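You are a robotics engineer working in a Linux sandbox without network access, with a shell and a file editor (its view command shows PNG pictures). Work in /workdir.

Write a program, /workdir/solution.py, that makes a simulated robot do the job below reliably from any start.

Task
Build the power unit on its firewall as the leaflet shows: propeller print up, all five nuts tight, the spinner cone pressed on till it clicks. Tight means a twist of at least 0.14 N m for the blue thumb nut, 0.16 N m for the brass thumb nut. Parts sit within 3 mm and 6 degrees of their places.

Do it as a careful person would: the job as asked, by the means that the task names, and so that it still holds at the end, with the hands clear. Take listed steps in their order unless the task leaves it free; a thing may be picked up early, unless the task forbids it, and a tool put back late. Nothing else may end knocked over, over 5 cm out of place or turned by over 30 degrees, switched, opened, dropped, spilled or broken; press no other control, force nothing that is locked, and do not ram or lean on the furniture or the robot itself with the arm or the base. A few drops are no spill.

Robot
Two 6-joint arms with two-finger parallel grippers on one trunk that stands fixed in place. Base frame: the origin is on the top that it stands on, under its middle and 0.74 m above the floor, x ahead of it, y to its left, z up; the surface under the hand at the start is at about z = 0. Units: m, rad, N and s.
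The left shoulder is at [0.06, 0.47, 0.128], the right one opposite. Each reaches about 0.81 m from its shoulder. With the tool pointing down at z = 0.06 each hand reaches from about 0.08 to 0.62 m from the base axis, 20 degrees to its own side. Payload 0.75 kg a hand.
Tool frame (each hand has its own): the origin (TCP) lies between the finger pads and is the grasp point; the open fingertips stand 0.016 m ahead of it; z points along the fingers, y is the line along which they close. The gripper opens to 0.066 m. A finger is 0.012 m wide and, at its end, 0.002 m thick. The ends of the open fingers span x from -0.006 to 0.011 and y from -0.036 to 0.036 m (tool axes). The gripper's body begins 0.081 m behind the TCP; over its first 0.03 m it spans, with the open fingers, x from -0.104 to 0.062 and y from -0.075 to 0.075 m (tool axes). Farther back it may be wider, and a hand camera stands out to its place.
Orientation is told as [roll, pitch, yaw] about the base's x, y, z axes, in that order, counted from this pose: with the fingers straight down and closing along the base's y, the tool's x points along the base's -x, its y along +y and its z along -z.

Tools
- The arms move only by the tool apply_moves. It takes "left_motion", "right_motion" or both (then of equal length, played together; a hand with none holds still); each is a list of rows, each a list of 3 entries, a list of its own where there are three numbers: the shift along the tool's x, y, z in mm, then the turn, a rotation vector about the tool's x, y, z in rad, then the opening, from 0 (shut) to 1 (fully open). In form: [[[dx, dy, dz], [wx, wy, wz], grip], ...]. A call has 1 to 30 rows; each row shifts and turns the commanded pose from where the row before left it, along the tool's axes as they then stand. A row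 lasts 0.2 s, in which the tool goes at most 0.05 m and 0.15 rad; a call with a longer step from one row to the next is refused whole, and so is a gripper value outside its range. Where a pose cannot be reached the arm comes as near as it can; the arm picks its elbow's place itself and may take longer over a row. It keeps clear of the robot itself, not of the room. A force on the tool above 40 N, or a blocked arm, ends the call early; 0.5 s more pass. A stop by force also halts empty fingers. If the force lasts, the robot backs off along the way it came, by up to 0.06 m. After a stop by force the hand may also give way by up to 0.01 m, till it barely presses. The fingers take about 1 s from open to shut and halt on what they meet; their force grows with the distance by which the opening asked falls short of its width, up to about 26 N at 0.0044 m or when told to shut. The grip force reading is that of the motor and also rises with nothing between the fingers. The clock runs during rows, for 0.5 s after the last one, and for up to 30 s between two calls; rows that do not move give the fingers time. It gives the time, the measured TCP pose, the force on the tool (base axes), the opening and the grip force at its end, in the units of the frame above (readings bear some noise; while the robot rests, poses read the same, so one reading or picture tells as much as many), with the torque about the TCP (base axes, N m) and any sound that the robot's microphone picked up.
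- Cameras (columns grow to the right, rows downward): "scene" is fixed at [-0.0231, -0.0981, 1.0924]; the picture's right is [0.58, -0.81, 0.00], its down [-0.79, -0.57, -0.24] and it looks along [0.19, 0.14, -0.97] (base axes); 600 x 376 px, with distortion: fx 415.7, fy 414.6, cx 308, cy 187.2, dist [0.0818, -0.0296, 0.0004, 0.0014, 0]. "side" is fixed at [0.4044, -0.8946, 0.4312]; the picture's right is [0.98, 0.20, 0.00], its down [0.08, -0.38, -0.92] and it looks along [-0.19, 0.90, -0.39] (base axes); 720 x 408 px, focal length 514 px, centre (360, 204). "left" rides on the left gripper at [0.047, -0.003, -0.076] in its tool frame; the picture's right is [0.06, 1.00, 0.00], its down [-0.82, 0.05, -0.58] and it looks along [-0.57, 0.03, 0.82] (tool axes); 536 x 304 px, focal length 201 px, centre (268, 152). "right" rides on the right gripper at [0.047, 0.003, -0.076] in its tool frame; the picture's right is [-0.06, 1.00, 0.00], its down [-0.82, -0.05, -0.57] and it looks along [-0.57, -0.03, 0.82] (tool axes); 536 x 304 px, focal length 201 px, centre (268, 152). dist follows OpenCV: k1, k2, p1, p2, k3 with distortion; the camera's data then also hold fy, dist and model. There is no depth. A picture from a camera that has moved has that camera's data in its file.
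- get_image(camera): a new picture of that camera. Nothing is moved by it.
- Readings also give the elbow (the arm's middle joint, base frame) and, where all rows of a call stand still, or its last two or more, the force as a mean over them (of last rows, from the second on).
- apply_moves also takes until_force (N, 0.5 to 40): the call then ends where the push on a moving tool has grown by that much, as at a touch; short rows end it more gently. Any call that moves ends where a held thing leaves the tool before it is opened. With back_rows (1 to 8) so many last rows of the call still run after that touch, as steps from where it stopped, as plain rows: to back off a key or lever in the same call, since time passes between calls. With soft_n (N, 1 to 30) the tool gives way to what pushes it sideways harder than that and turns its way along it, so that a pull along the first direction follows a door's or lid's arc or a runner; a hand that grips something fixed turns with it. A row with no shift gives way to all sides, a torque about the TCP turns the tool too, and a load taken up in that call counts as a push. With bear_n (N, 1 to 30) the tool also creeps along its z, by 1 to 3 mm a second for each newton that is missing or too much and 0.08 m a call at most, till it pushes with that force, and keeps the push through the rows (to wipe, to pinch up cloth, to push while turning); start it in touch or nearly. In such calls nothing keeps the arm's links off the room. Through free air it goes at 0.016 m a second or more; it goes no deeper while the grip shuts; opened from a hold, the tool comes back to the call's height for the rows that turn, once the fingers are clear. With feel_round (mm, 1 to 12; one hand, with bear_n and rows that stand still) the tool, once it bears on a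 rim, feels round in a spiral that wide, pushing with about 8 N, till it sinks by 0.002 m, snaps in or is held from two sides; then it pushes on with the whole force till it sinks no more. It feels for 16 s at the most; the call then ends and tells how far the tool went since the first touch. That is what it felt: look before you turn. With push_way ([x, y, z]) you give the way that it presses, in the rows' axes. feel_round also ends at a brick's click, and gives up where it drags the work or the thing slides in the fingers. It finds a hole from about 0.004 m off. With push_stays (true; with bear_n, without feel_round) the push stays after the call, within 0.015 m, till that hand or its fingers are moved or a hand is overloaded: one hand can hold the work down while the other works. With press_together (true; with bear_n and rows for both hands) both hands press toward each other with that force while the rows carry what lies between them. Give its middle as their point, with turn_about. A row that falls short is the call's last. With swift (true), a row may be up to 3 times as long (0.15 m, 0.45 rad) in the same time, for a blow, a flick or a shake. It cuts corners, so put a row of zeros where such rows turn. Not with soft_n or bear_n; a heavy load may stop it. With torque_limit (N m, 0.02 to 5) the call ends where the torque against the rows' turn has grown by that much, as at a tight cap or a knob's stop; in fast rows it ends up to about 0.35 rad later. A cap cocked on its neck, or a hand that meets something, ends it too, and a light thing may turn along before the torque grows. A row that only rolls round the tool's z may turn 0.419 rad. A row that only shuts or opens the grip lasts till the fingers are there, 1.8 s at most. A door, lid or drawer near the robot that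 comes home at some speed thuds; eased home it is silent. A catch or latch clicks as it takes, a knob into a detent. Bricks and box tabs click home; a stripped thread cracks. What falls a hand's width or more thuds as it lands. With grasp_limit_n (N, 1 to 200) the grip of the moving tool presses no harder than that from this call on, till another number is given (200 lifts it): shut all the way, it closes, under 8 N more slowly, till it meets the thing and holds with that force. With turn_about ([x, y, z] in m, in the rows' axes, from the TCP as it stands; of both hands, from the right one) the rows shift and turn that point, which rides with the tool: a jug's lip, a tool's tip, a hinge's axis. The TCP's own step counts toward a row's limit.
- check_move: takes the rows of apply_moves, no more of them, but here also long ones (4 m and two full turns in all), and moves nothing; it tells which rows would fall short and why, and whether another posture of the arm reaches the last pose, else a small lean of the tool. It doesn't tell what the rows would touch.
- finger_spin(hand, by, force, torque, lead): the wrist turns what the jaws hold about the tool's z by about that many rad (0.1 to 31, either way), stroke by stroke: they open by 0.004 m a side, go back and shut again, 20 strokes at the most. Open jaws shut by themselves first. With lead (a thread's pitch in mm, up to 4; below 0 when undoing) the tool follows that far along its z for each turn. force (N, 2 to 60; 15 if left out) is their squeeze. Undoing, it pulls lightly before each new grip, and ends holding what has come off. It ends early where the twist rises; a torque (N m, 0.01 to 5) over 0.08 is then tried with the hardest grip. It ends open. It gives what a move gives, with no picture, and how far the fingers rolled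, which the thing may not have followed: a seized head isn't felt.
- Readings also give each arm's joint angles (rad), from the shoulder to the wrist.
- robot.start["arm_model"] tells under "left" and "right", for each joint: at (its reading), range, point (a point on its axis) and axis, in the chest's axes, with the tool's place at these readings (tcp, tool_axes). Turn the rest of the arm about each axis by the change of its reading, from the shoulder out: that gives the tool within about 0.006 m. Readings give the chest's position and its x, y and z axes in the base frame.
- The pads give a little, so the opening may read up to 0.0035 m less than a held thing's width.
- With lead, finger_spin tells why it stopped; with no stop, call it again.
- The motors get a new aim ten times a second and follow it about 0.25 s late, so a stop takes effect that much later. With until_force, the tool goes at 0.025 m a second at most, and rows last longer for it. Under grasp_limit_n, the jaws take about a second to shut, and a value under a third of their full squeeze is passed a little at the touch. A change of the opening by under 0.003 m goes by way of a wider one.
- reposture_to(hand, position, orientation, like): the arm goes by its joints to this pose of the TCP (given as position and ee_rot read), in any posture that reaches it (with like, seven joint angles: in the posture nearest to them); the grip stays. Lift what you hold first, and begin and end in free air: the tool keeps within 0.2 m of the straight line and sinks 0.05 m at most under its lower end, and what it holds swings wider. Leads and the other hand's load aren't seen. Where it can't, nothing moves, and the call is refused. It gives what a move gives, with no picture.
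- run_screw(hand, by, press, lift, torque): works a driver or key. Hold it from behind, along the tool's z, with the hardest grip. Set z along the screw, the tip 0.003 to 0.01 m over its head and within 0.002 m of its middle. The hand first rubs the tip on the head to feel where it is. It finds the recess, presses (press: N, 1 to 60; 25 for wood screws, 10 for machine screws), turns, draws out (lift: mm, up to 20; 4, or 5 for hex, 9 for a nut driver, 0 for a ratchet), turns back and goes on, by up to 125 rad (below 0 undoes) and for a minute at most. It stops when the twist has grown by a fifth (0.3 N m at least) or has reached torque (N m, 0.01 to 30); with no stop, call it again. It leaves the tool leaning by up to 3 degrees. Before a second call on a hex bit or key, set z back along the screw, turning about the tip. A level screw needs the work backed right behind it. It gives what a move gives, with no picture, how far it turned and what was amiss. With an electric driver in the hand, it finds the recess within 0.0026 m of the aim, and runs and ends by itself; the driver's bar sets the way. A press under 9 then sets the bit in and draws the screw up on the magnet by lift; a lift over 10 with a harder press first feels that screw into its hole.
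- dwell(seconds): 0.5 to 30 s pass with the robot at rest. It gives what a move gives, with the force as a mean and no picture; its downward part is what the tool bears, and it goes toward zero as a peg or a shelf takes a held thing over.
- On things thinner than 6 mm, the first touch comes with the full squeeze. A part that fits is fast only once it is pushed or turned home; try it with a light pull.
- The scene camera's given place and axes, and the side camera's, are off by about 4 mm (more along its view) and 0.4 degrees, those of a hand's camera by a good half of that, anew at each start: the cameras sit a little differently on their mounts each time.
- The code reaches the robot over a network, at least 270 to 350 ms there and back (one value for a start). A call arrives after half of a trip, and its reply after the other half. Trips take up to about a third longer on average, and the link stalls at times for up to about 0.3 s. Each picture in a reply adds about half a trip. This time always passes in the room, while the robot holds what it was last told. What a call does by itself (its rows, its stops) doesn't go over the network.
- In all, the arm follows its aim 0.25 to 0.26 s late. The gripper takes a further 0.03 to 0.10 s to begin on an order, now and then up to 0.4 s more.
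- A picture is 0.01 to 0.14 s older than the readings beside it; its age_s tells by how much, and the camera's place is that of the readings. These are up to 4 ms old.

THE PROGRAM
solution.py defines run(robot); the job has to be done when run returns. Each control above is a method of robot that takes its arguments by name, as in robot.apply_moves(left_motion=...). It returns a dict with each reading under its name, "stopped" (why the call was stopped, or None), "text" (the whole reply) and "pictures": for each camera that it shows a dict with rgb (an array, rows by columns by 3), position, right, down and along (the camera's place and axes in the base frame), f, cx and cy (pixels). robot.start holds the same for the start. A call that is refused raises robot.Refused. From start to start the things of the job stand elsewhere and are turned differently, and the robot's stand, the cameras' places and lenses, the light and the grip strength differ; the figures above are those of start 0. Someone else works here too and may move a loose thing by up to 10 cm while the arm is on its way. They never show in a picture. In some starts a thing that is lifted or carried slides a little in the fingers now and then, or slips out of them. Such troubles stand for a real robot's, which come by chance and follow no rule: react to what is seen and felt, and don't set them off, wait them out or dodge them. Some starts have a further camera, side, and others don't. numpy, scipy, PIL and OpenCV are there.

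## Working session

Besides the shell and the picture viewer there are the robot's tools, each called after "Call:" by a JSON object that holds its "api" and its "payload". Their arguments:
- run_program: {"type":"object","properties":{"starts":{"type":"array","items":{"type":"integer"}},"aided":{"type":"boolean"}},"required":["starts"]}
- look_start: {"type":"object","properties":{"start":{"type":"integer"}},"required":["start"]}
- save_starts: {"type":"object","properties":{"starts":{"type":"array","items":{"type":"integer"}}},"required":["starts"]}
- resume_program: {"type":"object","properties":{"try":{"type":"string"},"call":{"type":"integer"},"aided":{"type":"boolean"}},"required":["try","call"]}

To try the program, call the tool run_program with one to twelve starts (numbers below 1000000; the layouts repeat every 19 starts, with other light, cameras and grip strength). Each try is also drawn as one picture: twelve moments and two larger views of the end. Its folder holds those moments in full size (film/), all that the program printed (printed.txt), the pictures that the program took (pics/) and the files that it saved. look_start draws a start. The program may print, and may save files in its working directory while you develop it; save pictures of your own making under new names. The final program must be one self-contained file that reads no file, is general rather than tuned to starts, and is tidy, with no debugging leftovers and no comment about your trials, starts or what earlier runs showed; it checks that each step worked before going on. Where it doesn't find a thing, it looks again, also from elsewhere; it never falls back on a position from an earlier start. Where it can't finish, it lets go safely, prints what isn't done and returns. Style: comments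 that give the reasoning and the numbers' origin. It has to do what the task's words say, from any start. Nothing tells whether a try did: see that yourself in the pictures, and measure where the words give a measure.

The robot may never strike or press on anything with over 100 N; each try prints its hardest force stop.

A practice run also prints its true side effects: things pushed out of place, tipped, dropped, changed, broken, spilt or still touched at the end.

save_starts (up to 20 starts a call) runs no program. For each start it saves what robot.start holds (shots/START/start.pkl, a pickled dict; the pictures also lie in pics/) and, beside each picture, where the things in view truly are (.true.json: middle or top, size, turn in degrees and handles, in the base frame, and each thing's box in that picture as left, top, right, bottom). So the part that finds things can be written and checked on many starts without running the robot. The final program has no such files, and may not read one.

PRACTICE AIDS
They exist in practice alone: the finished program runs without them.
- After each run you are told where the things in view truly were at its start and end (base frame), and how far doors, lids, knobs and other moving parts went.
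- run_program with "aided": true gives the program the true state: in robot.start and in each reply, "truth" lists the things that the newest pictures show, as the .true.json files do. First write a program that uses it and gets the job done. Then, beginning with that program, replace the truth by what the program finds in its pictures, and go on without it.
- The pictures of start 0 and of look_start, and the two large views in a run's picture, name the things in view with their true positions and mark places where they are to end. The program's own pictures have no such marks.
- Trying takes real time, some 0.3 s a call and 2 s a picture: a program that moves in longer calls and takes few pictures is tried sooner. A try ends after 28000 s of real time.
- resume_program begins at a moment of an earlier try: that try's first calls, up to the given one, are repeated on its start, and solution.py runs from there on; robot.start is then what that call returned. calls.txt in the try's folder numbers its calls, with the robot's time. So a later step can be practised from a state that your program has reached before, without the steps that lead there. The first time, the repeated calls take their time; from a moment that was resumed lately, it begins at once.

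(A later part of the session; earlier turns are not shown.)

View /workdir/v/m1.png

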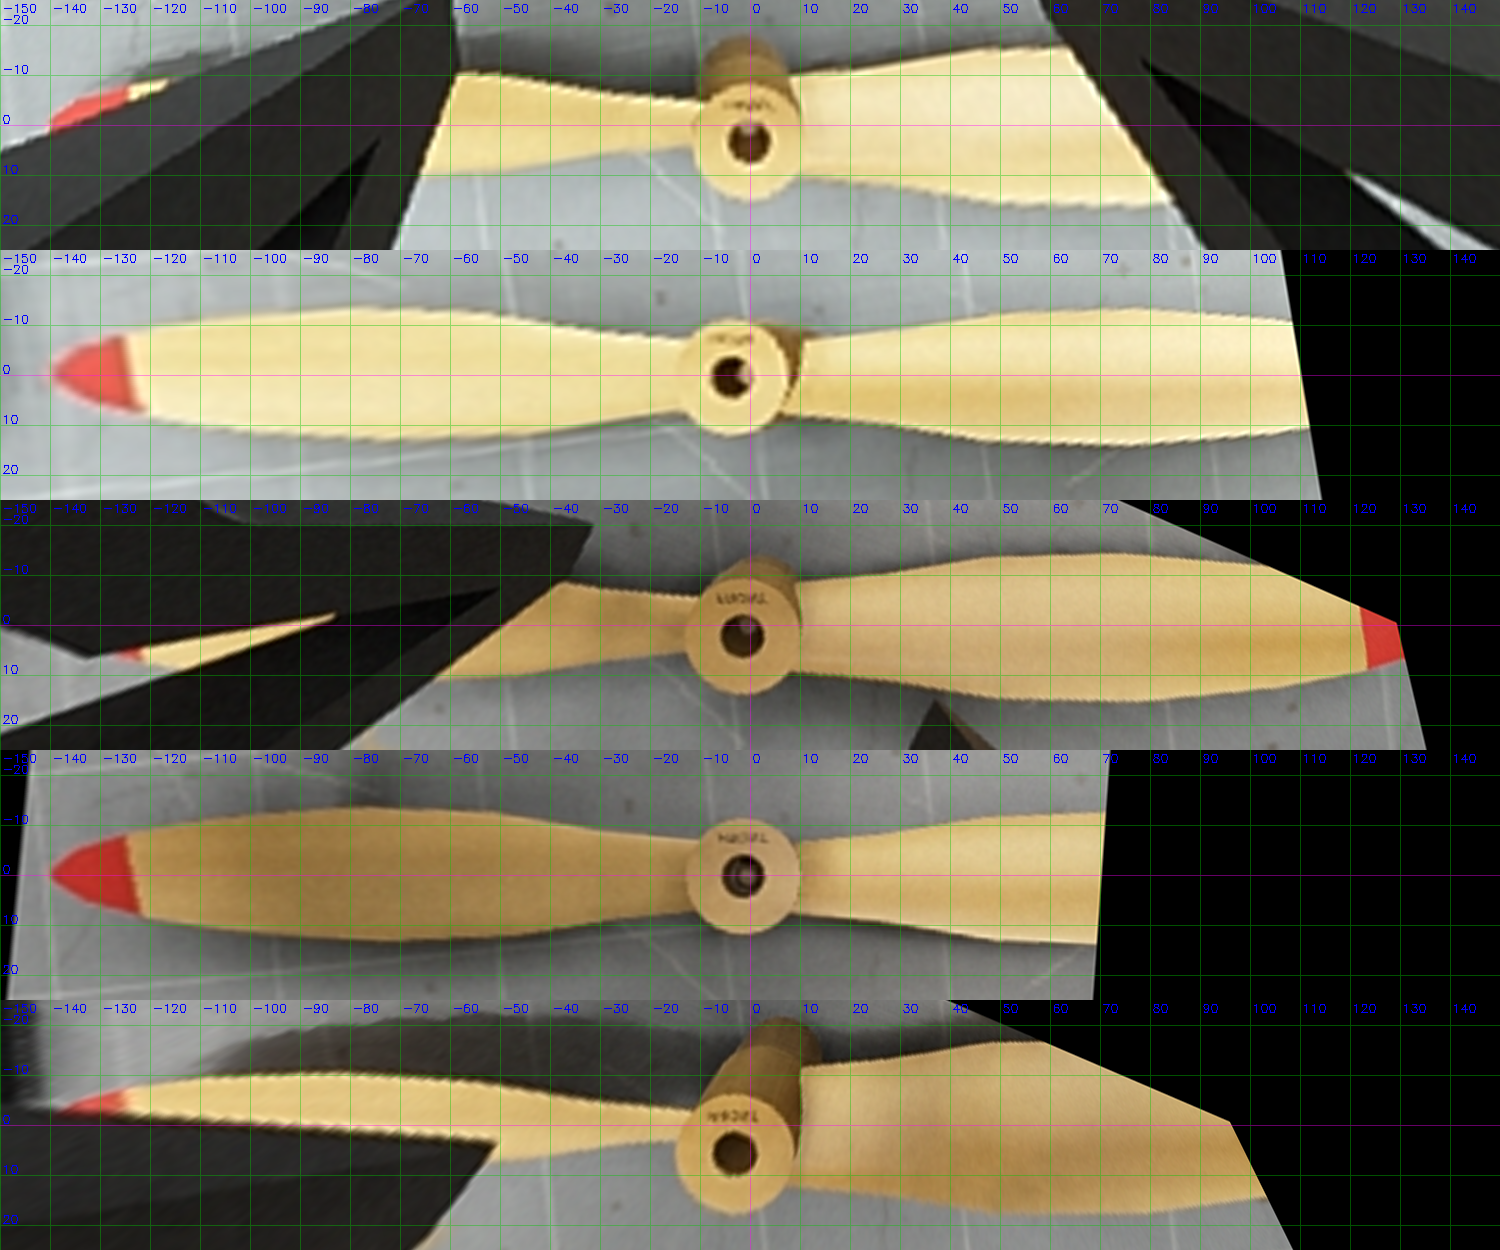

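View /workdir/v/m2.png

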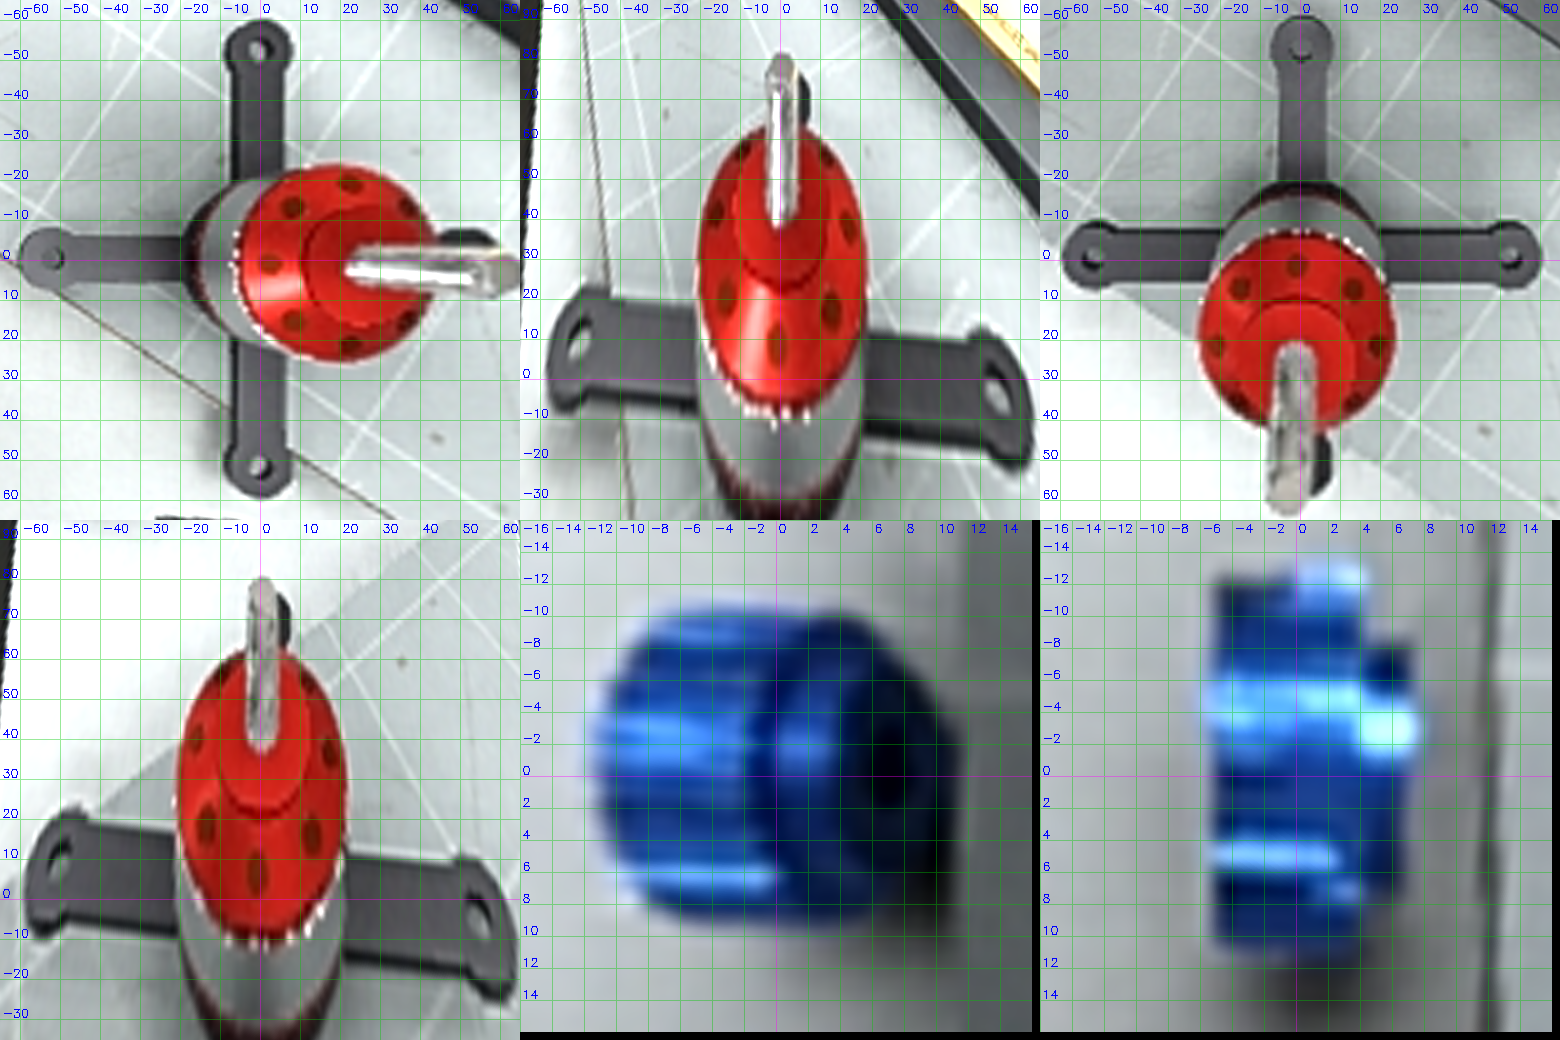

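```bash
cd /workdir; ls; wc -l src/*.py dev/*.py; cat src/a_geom.py src/b_dims.py
```

```text
dev
mont.py
pics
runs
shots
solution.py
src
start0
v
    88 src/a_geom.py
    51 src/b_dims.py
   365 src/c_arm.py
   187 src/d_view.py
   135 src/e_room.py
    67 src/g_cell.py
    24 dev/a1.py
    26 dev/a10.py
    14 dev/a11.py
    13 dev/a12.py
    13 dev/a2.py
    15 dev/a3.py
    19 dev/a4.py
    25 dev/a5.py
    32 dev/a6.py
     2 dev/a7.py
    15 dev/a8.py
    21 dev/a9.py
    17 dev/b1.py
    16 dev/b2.py
    21 dev/b3.py
    37 dev/b4.py
    14 dev/b5.py
    13 dev/c1.py
    12 dev/c2.py
    12 dev/c3.py
    19 dev/c4.py
    22 dev/c5.py
    10 dev/c6.py
    11 dev/c7.py
    12 dev/c8.py
    17 dev/c9.py
   893 dev/core.py
    30 dev/fake.py
    43 dev/kin.py
    44 dev/lv.py
     6 dev/mk.py
    72 dev/t_base.py
    23 dev/t_col.py
    38 dev/t_dbg.py
    73 dev/t_e1.py
    17 dev/t_e2.py
    77 dev/t_e3.py
    18 dev/t_e4.py
   110 dev/t_e5.py
    40 dev/t_e6.py
    54 dev/t_survey.py
    90 dev/trk.py
  2973 total
import cv2
import numpy as np
from scipy.optimize import least_squares

# ------------------------------------------------------------------------------------------------
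# Geometry. Poses are 4 x 4 matrices. "World" is the stand's own frame: the origin lies on the
# table under the middle of the firewall, with the axes along the board's edges (about the base's).
# ------------------------------------------------------------------------------------------------
MM = 1e-3
DEG = np.pi / 180
EX, EY, EZ = np.eye(3)
DOWN = np.diag([-1.0, 1.0, -1.0])      # the tool's axes with the fingers straight down, yaw 0


def turn(v):
    return cv2.Rodrigues(np.asarray(v, float))[0]


def turn_of(R):
    """The rotation vector of R; exact for tiny angles too, which OpenCV rounds to zero."""
    s = np.array([R[2, 1] - R[1, 2], R[0, 2] - R[2, 0], R[1, 0] - R[0, 1]]) / 2
    return s if s @ s < 1e-6 and np.trace(R) > 0 else cv2.Rodrigues(R)[0].ravel()


def pose(p=(0, 0, 0), R=np.eye(3)):
    M = np.eye(4)
    M[:3, :3], M[:3, 3] = R, p
    return M


def inverse(M):
    return pose(-M[:3, :3].T @ M[:3, 3], M[:3, :3].T)


def apply(M, points):
    return np.asarray(points) @ M[:3, :3].T + M[:3, 3]


def nudged(M, x):
    """M shifted by x[:3] and turned about its own origin by x[3:], both in world axes."""
    return pose(M[:3, 3] + x[:3], turn(x[3:]) @ M[:3, :3])


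def difference(A, B):
    """The x for which nudged(B, x) is A."""
    return np.r_[A[:3, 3] - B[:3, 3], turn_of(A[:3, :3] @ B[:3, :3].T)]


def raised(M, dz):
    return pose(dz * EZ) @ M


def length(v):
    return np.linalg.norm(v, axis=-1)


def unit(v):
    return v / (length(v)[..., None] + 1e-12)


def wrap(a, period=2 * np.pi):
    return (a + period / 2) % period - period / 2


def bearing(v):
    return np.arctan2(v[1], v[0])


def heading(a):
    return np.array([np.cos(a), np.sin(a), 0.0])


def swing(a, b):
    """The shortest rotation vector that takes the direction a to b."""
    c = np.cross(a, b)
    return unit(c) * np.arctan2(length(c), np.dot(a, b))


def hand_pose(p, yaw, lean=0.0):
    """A tool pose whose camera faces along yaw; lean > 0 points the fingers that way too."""
    return pose(p, turn(yaw * EZ) @ turn(-lean * EY) @ DOWN)


def ring(radius, z, n=24):
    a = np.arange(n) * 2 * np.pi / n
    return np.c_[radius * np.cos(a), radius * np.sin(a), np.full(n, z)]


# ------------------------------------------------------------------------------------------------
# Dimensions (m) of the hand and the kit, measured in calibrated hand-camera pictures.
# ------------------------------------------------------------------------------------------------
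OPEN = 0.066
TIP = np.array([0.003, 0, 0.016])            # the middle of the fingers' ends in the tool frame
WRIST = np.array([0, 0, -0.2])               # where the wrist's three axes meet
BOARD_MIDDLE, BOARD_HALF, BOARD_TOP = np.array([-0.0198, 0.00055]), np.array([0.165, 0.44]), 0.012
GRID = 0.05                                  # the board's ruling, centred on the board
BASE_HALF, BASE_TOP = np.array([0.07, 0.08]), 0.028
PLY_HALF, PLY_TOP = 0.052, 0.034
STUDS = 0.0372 * np.array([[1, 1], [1, -1], [-1, -1], [-1, 1]])
STUD_TOP = 0.075
# The board's three wooden rests (backplate, washer, propeller) and its four bare pegs.
RESTS, REST_TOP = BOARD_MIDDLE + np.array([[-0.09, -0.15], [-0.09, -0.235], [0.09, -0.26]]), 0.022
PEGS = BOARD_MIDDLE + np.array([[-0.09, y] for y in (0.12, 0.18, 0.24, 0.3)])


def finger_points(width, side):
    """Points on the outline of the finger on the tool's +y (side 1) or -y, at an opening."""
    # Along z: the two x edges, how far the inner face stands back from the tip's, the thickness.
    table = np.array([[-68, -27, 27, 7, 21], [-50, -25, 25, 5.5, 20], [-30, -18, 19, 4, 16],
                      [-15, -13, 15, 2.5, 10.5], [0, -7.5, 11, 1.2, 4.5], [16, -2, 8.5, 0, 1.5]])
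    z = np.r_[-68:-20:10, -19:17:5]
    low, high, back, thick = (np.interp(z, table[:, 0], column) for column in table.T[1:])
    return MM * np.vstack([np.c_[x, side * (width / 2 / MM + y), z]
                           for x in (low, (low + high) / 2, high) for y in (back, back + thick)])


def _body_points():
    """Points on the rest of the hand: the box in front, its stalk, the rail, the camera, the motor."""
    boxes = [(-120, -60, 26, -148, -88), (-60, -35, 14, -135, -108), (-27, 27, 76, -112, -68),
             (30, 63, 9, -100, -70), (-38, 38, 32, -225, -112)]
    points = []
    for x0, x1, y, z0, z1 in boxes:
        grid = np.stack(np.meshgrid(*[np.linspace(a, b, int((b - a) / 22) + 2)
                                      for a, b in ((x0, x1), (-y, y), (z0, z1))]), -1).reshape(-1, 3)
        points.append(grid[((grid == [x0, -y, z0]) | (grid == [x1, y, z1])).any(1)])
    points = np.vstack(points)
    return MM * points[points[:, 2] < np.interp(points[:, 0], [-120, -93], [-110, -87]) + 100 * (points[:, 0] > -90)]


BODY = _body_points()


def floor_at(p):
    """The height of the bare table, board or stand under the points."""
    xy = np.asarray(p)[..., :2]
    return np.select([(abs(xy) < PLY_HALF).all(-1), (abs(xy) < BASE_HALF).all(-1),
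                      (abs(xy - BOARD_MIDDLE) < BOARD_HALF).all(-1)], [PLY_TOP, BASE_TOP, BOARD_TOP], 0.0)
```

```bash
cd /workdir; cat src/c_arm.py
```

```text
# ------------------------------------------------------------------------------------------------
# The arm: kinematics, a calibration that maps readings to true poses, and friction-aware moves.
# ------------------------------------------------------------------------------------------------
class Trouble(Exception):
    """A step did not work out."""


def read_pose(reply, side):
    roll, pitch, yaw = reply[side + "_ee_rot"]
    return pose(reply[side + "_position"], turn(yaw * EZ) @ turn(pitch * EY) @ turn(roll * EX) @ DOWN)


def camera_pose(picture):
    u, _, vt = np.linalg.svd(np.array([picture["right"], picture["down"], picture["along"]]).T)
    return pose(picture["position"], u @ vt)


class Chain:
    """The six moving joints as robot.start["arm_model"] tells them, in the base frame."""
    MOVING = [0, 1, 3, 4, 5, 6]

    def __init__(self, start, side):
        model, chest = start["arm_model"][side], np.array(start["chest position"])
        self.at = np.array(model["at"])[self.MOVING]
        self.points = np.array(model["point"])[self.MOVING] + chest
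        self.axes = unit(np.array(model["axis"])[self.MOVING])
        self.low, self.high = np.array(model["range"])[self.MOVING].T
        u, _, vt = np.linalg.svd(np.array(model["tool_axes"]).T)
        self.tool = pose(model["tcp"] + chest, u @ vt)

    def links(self, q):
        """The tool's pose, and a point on each joint's axis with its direction."""
        R, t = np.eye(3), np.zeros(3)
        points, axes = np.empty((6, 3)), np.empty((6, 3))
        for j in range(6):
            points[j], axes[j] = R @ self.points[j] + t, R @ self.axes[j]
            R = R @ turn(self.axes[j] * (q[j] - self.at[j]))
            t = points[j] - R @ self.points[j]
        return pose(t, R) @ self.tool, points, axes

    def forward(self, q):
        return self.links(q)[0]

    def jacobian(self, q):
        """The tool's pose, and its shift and turn per radian of each joint."""
        F, points, axes = self.links(q)
        return F, np.vstack([np.cross(axes, F[:3, 3] - points).T, axes.T])

    def solve(self, M, q):
        """Joint angles for the pose M, by Newton steps from q; None if there are none."""
        for _ in range(25):
            F, J = self.jacobian(q)
            error = difference(M, F)
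            if abs(error).max() < 2e-6:
                return q
            step = J.T @ np.linalg.solve(J @ J.T + 1e-7 * np.eye(6), error)
            q = q + step * min(1, 0.4 / abs(step).max())
        return None


class Calibration:
    """Where the hand and its camera truly are for given joint readings.

    The unknowns: six joint offsets, the arm's foot in the world (shift, turn), the camera on its
    mount (shift, turn) and the sag of shoulder and elbow per metre of lever. Every picture of the
    board adds to a least-squares fit of them, which then predicts the camera within about 0.3 mm.
    """
    SPREAD = np.r_[[0.01, 0.015, 0.015, 0.05, 0.05, 0.06], [0.08, 0.08, 0.004], [0.012, 0.012, 0.1],
                   [0.003, 0.003, 0.005], [0.005] * 3, [0.01] * 2]
    UNEXPLAINED = np.diag(np.r_[[0.2 * MM] * 3, [0.025 * DEG] * 3] ** 2)

    def __init__(self, chain, mount, stand):
        self.chain, self.mount, self.sightings = chain, mount, []
        self.prior = np.r_[np.zeros(6), -stand[:2], np.zeros(12)]
        self.x, self.cov = self.prior.copy(), np.diag(self.SPREAD ** 2)

    def foot(self):
        """Takes this arm's base frame to the world."""
        p = self.chain.points[1]
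        return pose(p + self.x[6:9], turn(self.x[9:12])) @ pose(-p)

    def eye(self):
        """The camera in the tool frame."""
        return self.mount @ pose(self.x[12:15], turn(self.x[15:18]))

    def levers(self, q):
        """How far the wrist stands out from the shoulder and from the elbow."""
        _, points, axes = self.chain.links(q)
        return np.cross(points[5] - points[1:3], -EZ) @ axes[1]

    def offsets(self, q):
        return self.x[:6] + np.r_[0, self.x[18:] * self.levers(q), 0, 0, 0]

    def tool(self, q):
        return self.foot() @ self.chain.forward(q + self.offsets(q))

    def joints(self, M, q):
        """The readings at which the tool truly has the pose M, or None."""
        true = self.chain.solve(inverse(self.foot()) @ M, q + self.x[:6])
        return None if true is None else true - self.offsets(true - self.x[:6])

    def camera(self, q):
        """The camera's pose and its derivative by the unknowns."""
        foot = self.foot()
        M, points, axes = self.chain.links(q + self.offsets(q))
        C = foot @ M @ self.eye()
        points, axes = apply(foot, points), axes @ foot[:3, :3].T
        J = np.zeros((6, 20))
        J[:3, :6], J[3:, :6] = np.cross(axes, C[:3, 3] - points).T, axes.T
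        J[:3, 6:9], J[3:, 9:12] = np.eye(3), np.eye(3)
        J[:3, 9:12] = np.cross(np.eye(3), C[:3, 3] - points[1]).T
        J[:3, 12:15], J[3:, 15:18] = C[:3, :3], C[:3, :3]
        J[:, 18:] = J[:, 1:3] * self.levers(q)
        return C, J

    def predict(self, q):
        C, J = self.camera(q)
        return C, J @ self.cov @ J.T + self.UNEXPLAINED

    def add(self, q, C, information, slope):
        """Takes in one picture: the curvature and slope of its misfit at the camera pose C."""
        soften = np.linalg.inv(np.eye(6) + information @ self.UNEXPLAINED)
        self.sightings.append((q, C, soften @ information, soften @ slope))
        for _ in range(3 if len(self.sightings) < 8 else 1):
            H, g = np.diag(self.SPREAD ** -2), (self.x - self.prior) / self.SPREAD ** 2
            for q, C, information, slope in self.sightings[:20] + self.sightings[20:][-20:]:
                predicted, J = self.camera(q)
                error = difference(predicted, C)
                weight = 1 / (1 + error @ information @ error / 60) if len(self.sightings) > 4 else 1
                H += weight * J.T @ information @ J
                g += weight * J.T @ (information @ error + slope)
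            self.x, self.cov = self.x - np.linalg.solve(H, g), np.linalg.inv(H)


class Servo:
    """Keeps track of the robot's commanded pose, which it never tells, and of the joints' friction.

    Each joint is a spring behind dry friction: it stands still while its command leads it by less
    than a certain band, and trails at the band's edge once it moves. A Kalman filter estimates the
    command (shift, turn), the 7 mrad steps in which its orientation takes effect, the share by which
    the shoulder's and the elbow's friction exceed their usual value, and the load at the wrist.
    """
    SPRING = np.array([200.0, 85, 160, 100, 55, 15])              # N m / rad
    DRAG = np.array([1.0, 6.4, 7, 0.6, 3.5, 1.5]) * 1e-3          # rad, half the band
    DRAG_PER_METRE = 0.027                                        # the shoulder's grows with its lever
    TORQUE_NOISE = np.array([1.3, 3.5, 2.5, 0.6, 1.3, 2]) * 1e-3  # rad, of a lead reckoned from the torque
    DRAG_NOISE = np.array([0.7, 2, 1.5, 0.7, 1, 1.5]) * 1e-3

    def __init__(self, cal, q):
        self.cal, self.chain = cal, cal.chain
        self.x = np.r_[np.zeros(11), 1.1]         # the robot's own gravity model is about 1.1 N short
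        self.cov = np.diag(np.r_[np.zeros(9), 0.15, 0.15, 0.3] ** 2)
        self.reset(q)

    def _doubt(self, which, spread):
        self.cov[which, :], self.cov[:, which] = 0, 0
        self.cov[which, which] = np.diag(spread) ** 2

    def reset(self, q):
        """After a stop or one of the robot's own routines the command is about the measured pose."""
        self.command, self.x[6:9] = self.chain.forward(q), 0
        self._doubt(slice(0, 9), np.repeat([0.006, 0.015, 0.0023], 3))

    def add_load(self, newtons):
        self.x[11] += newtons
        self.cov[11, 11] += (0.15 * newtons) ** 2

    def aim(self, q):
        """The joints' commands, for an arm near q."""
        aim = self.chain.solve(nudged(self.command, np.r_[0, 0, 0, self.x[6:9]]), q)
        return q if aim is None else aim

    def band(self, q):
        """The middle and the half width of each joint's band, and the middle's change per newton."""
        levers = np.r_[0, self.cal.levers(q), 0, 0, 0]
        half = (self.DRAG + np.r_[0, self.DRAG_PER_METRE * levers[1], 0, 0, 0, 0]) * (1 + np.r_[0, self.x[9:11], 0, 0, 0])
        return -self.x[11] * levers / self.SPRING, half, -levers / self.SPRING

    def commanded(self, B):
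        """Rows are relative, so an error in the command's turn grows into a shift along the way."""
        step = difference(B, self.command)
        F = np.eye(12)
        F[:3, 3:6] = np.cross(np.eye(3), step[:3]).T
        self.cov = F @ self.cov @ F.T + np.diag(np.r_[[0.1 * MM] * 3, [2e-4] * 3, 0, 0, 0, 0.01, 0.01, 0.02] ** 2)
        if length(step[3:]) > 1e-6:
            self.x[6:9] = 0
            self._doubt(slice(6, 9), [0.0023] * 3)
        self.command = B

    def observe(self, q, force, torque, moved):
        """Learns from the motors' torque, and from the lag of joints that have just moved freely.
        The force reading stems from the first three joints (as a force at the wrist), the torque
        reading from the other three."""
        _, points, axes = self.chain.links(q)
        by_torque = -np.r_[(axes[:3] * np.cross(points[4] - points[:3], force)).sum(1), axes[3:] @ torque] / self.SPRING
        lead, (middle, half, per_newton) = self.aim(q) - q, self.band(q)
        K = np.linalg.pinv(self.chain.jacobian(q + lead)[1], 1e-3)
        H = np.c_[K, K[:, 3:], np.zeros((6, 3))]
        G = H.copy()
        G[1, 9], G[2, 10], G[:, 11] = -moved[1] * half[1], -moved[2] * half[2], -per_newton
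        used = np.r_[np.ones(6), moved] != 0
        H, error = np.vstack([H, G])[used], np.r_[by_torque - lead, middle + moved * half - lead][used]
        noise = np.r_[self.TORQUE_NOISE, self.DRAG_NOISE][used] ** 2
        noise *= np.maximum(1, error ** 2 / (np.diag(H @ self.cov @ H.T) + noise) / 6)    # distrust outliers
        gain = self.cov @ H.T @ np.linalg.inv(H @ self.cov @ H.T + np.diag(noise))
        self.x += gain @ error
        self.cov -= gain @ H @ self.cov
        self.command, self.x[:6] = nudged(self.command, self.x[:6]), 0


class Arm:
    """One arm with its gripper and camera. All poses taken and given are true world poses."""

    def __init__(self, robot, side, stand):
        self.robot, self.side = robot, side
        self.chain = Chain(robot.start, side)
        mount = inverse(read_pose(robot.start, side)) @ camera_pose(robot.start["pictures"][side])
        self.cal = Calibration(self.chain, mount, stand)
        self.span = length(np.diff(self.chain.points[[1, 2, 4]], axis=0)).sum()
        self.grip = 1.0
        self.note(robot.start)
        self.servo = Servo(self.cal, self.q)

    def note(self, reply):
        """Takes in a reply's readings. The pose reads finer than the joint angles do."""
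        q = np.array(reply[self.side + "_joint angles"])[Chain.MOVING]
        fine = self.chain.solve(read_pose(reply, self.side), q)
        self.q = q if fine is None or abs(fine - q).max() > 0.03 else fine
        self.opening, self.reply = reply[self.side + "_opening"], reply
        self.force = np.array(reply.get(self.side + "_mean force", reply[self.side + "_force"]))
        self.torque = np.array(reply[self.side + "_torque"])

    @property
    def tool(self):
        return self.cal.tool(self.q)

    @property
    def rolled(self):
        """The last joint's angle, counted about the tool's z."""
        return self.q[5] * np.sign(self.chain.axes[5] @ self.chain.tool[:3, 2])

    @property
    def shoulder(self):
        return apply(self.cal.foot(), self.chain.points[1])

    def joints(self, M, q=None):
        """Joint readings near q for the true pose M, or None if it is out of reach."""
        if not 0.17 < length(apply(M, WRIST) - self.shoulder) < self.span:
            return None
        if q is None:
            out, sign = bearing(apply(M, WRIST) - self.shoulder), self.chain.axes[0, 2]
            q = np.array([sign * out, 0.2, 1.5, 0, 1.4, wrap(yaw_of(M) - out) * -sign])
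        q = self.cal.joints(M, q)
        # The elbow is straight at 0.2 rad and the wrist at 0; the arm is unsteady near either.
        fits = q is not None and q[2] > 0.34 and q[4] > 0.3 and abs(q[3]) < 1.7
        return q if fits and (q > self.chain.low + 0.04).all() and (q < self.chain.high - 0.04).all() else None

    def send(self, commands, moved=None, **options):
        """Plays commanded poses, a row each or more where a step is too long for one. False if the
        call was stopped. moved(q) tells which way each joint is known to have run freely."""
        rows, A = [], self.servo.command
        for B in commands:
            shift, spin = B[:3, 3] - A[:3, 3], turn_of(A[:3, :3].T @ B[:3, :3])
            rolls = length(shift) + length(spin[:2]) < 1e-8
            n = int(max(length(shift) / 0.049, length(spin) / (0.415 if rolls else 0.148))) + 1
            for i in range(n):
                row = np.r_[shift @ A[:3, :3] @ turn(spin * i / n) / MM, spin] / n
                rows.append([row[:3].round(5).tolist(), row[3:].round(8).tolist(), self.grip])
            A = B
        for i in range(0, len(rows), 30):
            self.note(self.robot.apply_moves(**{self.side + "_motion": rows[i:i + 30]}, **options))
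            stopped = self.reply["stopped"] or "out of reach" in self.reply["text"]
            if stopped or "bear_n" in options:
                self.servo.reset(self.q)
                self.servo.observe(self.q, self.force, self.torque, np.zeros(6))
                return not stopped
        self.servo.commanded(A)
        self.servo.observe(self.q, self.force, self.torque, moved(self.q) if moved else np.zeros(6))
        return True

    def follow(self, path, free=True, **options):
        """Runs along joint angles, one for each row, leading every moving joint by its friction."""
        start, at, lead, commands = self.q, self.q.copy(), self.servo.aim(self.q) - self.q, []
        way = np.zeros(6)
        for q in path:
            middle, half, _ = self.servo.band(q)
            moving = abs(q - at) > 0.0007
            way, at = np.where(moving, np.sign(q - at), way), np.where(moving, q, at)
            lead = np.where(moving, middle + way * half, np.clip(lead, middle - half, middle + half))
            commands.append(self.chain.forward(q + np.where(way == 0, (lead + middle) / 2, lead)))
        tail = np.array([start] + list(path))[-5:]
        way *= free * ((tail[-1] - tail[0]) * way > 0.004)
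        return self.send(commands + commands[-1:], lambda q: way * ((q - start) * way > 0.003), **options)

    def through(self, knots, free=True, speed=1.0, **options):
        """Runs through the joint angles in knots, as fast as rows may go, and eases into the last."""
        knots = np.array([self.q] + list(knots))
        fine = np.concatenate([np.linspace(a, b, 6)[:-1] for a, b in zip(knots, knots[1:])] + [knots[-1:]])
        poses = [self.chain.forward(q) for q in fine]
        legs = [difference(B, A) for A, B in zip(poses, poses[1:])]
        ends = np.cumsum([0] + [max(length(d[:3]) / 0.042, length(d[3:]) / 0.135, 1e-6) for d in legs])
        left, stations, step = ends[-1], [], 0.05
        while left > 1e-9:
            stations.insert(0, left)
            left -= min(step, speed, max(left / 2, 0.25))
            step *= 2.2
        return self.follow(np.array([np.interp(stations, ends, joint) for joint in fine.T]).T, free, **options)

    def straight(self, M, q):
        """Joint angles along the straight line from the pose at q to M, or None if it can't be done."""
        A, knots = self.cal.tool(q), []
        step = difference(M, A)
        for t in np.linspace(0, 1, int(length(step[:3]) / 0.025) + 2)[1:]:
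            q = self.joints(nudged(A, t * step), q)
            if q is None:
                return None
            knots.append(q)
        return knots

    def line(self, M, **options):
        knots = self.straight(M, self.q)
        if knots is None:
            raise Trouble(f"the {self.side} arm can't follow a straight line")
        return self.through(knots, **options)

    def glide(self, point, target, step=0.004, free=True):
        """Brings a point of the tool frame to a place close by. The commanded orientation stays, so
        that its coarse steps don't upset the joints; the shift is found with the friction model."""
        T, J = self.chain.jacobian(self.q + self.cal.offsets(self.q))
        foot = self.cal.foot()
        moves = J[:3] + np.cross(J[3:].T, T[:3, :3] @ point).T
        want = apply(inverse(foot), target) - apply(T, point)
        aim, (middle, half, _) = self.servo.aim(self.q), self.servo.band(self.q)
        K = np.linalg.pinv(self.chain.jacobian(aim)[1], 1e-3)[:, :3]
        shift, start = np.zeros(3), self.q
        for _ in range(80):
            lead = aim + K @ shift - start - middle
            dq = np.clip(0, lead - half, lead + half)
            shift += 0.7 * (want - moves @ dq)
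        n = int(length(want) / step) + 1
        commands = [pose(shift * min(i + 1, n) / n) @ self.servo.command for i in range(n + 1)]
        return self.send(commands, lambda q: free * np.sign(dq) * ((q - start) * np.sign(dq) > 0.003))

    def set_grip(self, width, **options):
        """Opens the fingers to a width (0 shuts them) and waits for them; the arm stays."""
        self.grip = float(min(width / OPEN, 1))
        return self.send([self.servo.command], **options)

    def roll(self, angle, step=0.41, **options):
        """Turns the last joint alone; a positive angle is clockwise seen from behind the hand."""
        rows = int(abs(angle) / step) + 1
        return self.send([self.servo.command @ pose(R=turn(angle * (i + 1) / rows * EZ)) for i in range(rows)], **options)

    def rest_at(self, M):
        """Commands the middle of every joint's band at the pose M, so that the arm creeps nowhere."""
        q = self.joints(M, self.q)
        q = self.q if q is None else q
        return self.send([self.chain.forward(q + self.servo.band(q)[0])])


def yaw_of(M):
    """A tool pose's yaw, once its fingers are swung back to straight down."""
    return bearing(turn(swing(M[:3, 2], -EZ)) @ -M[:3, 0])
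```

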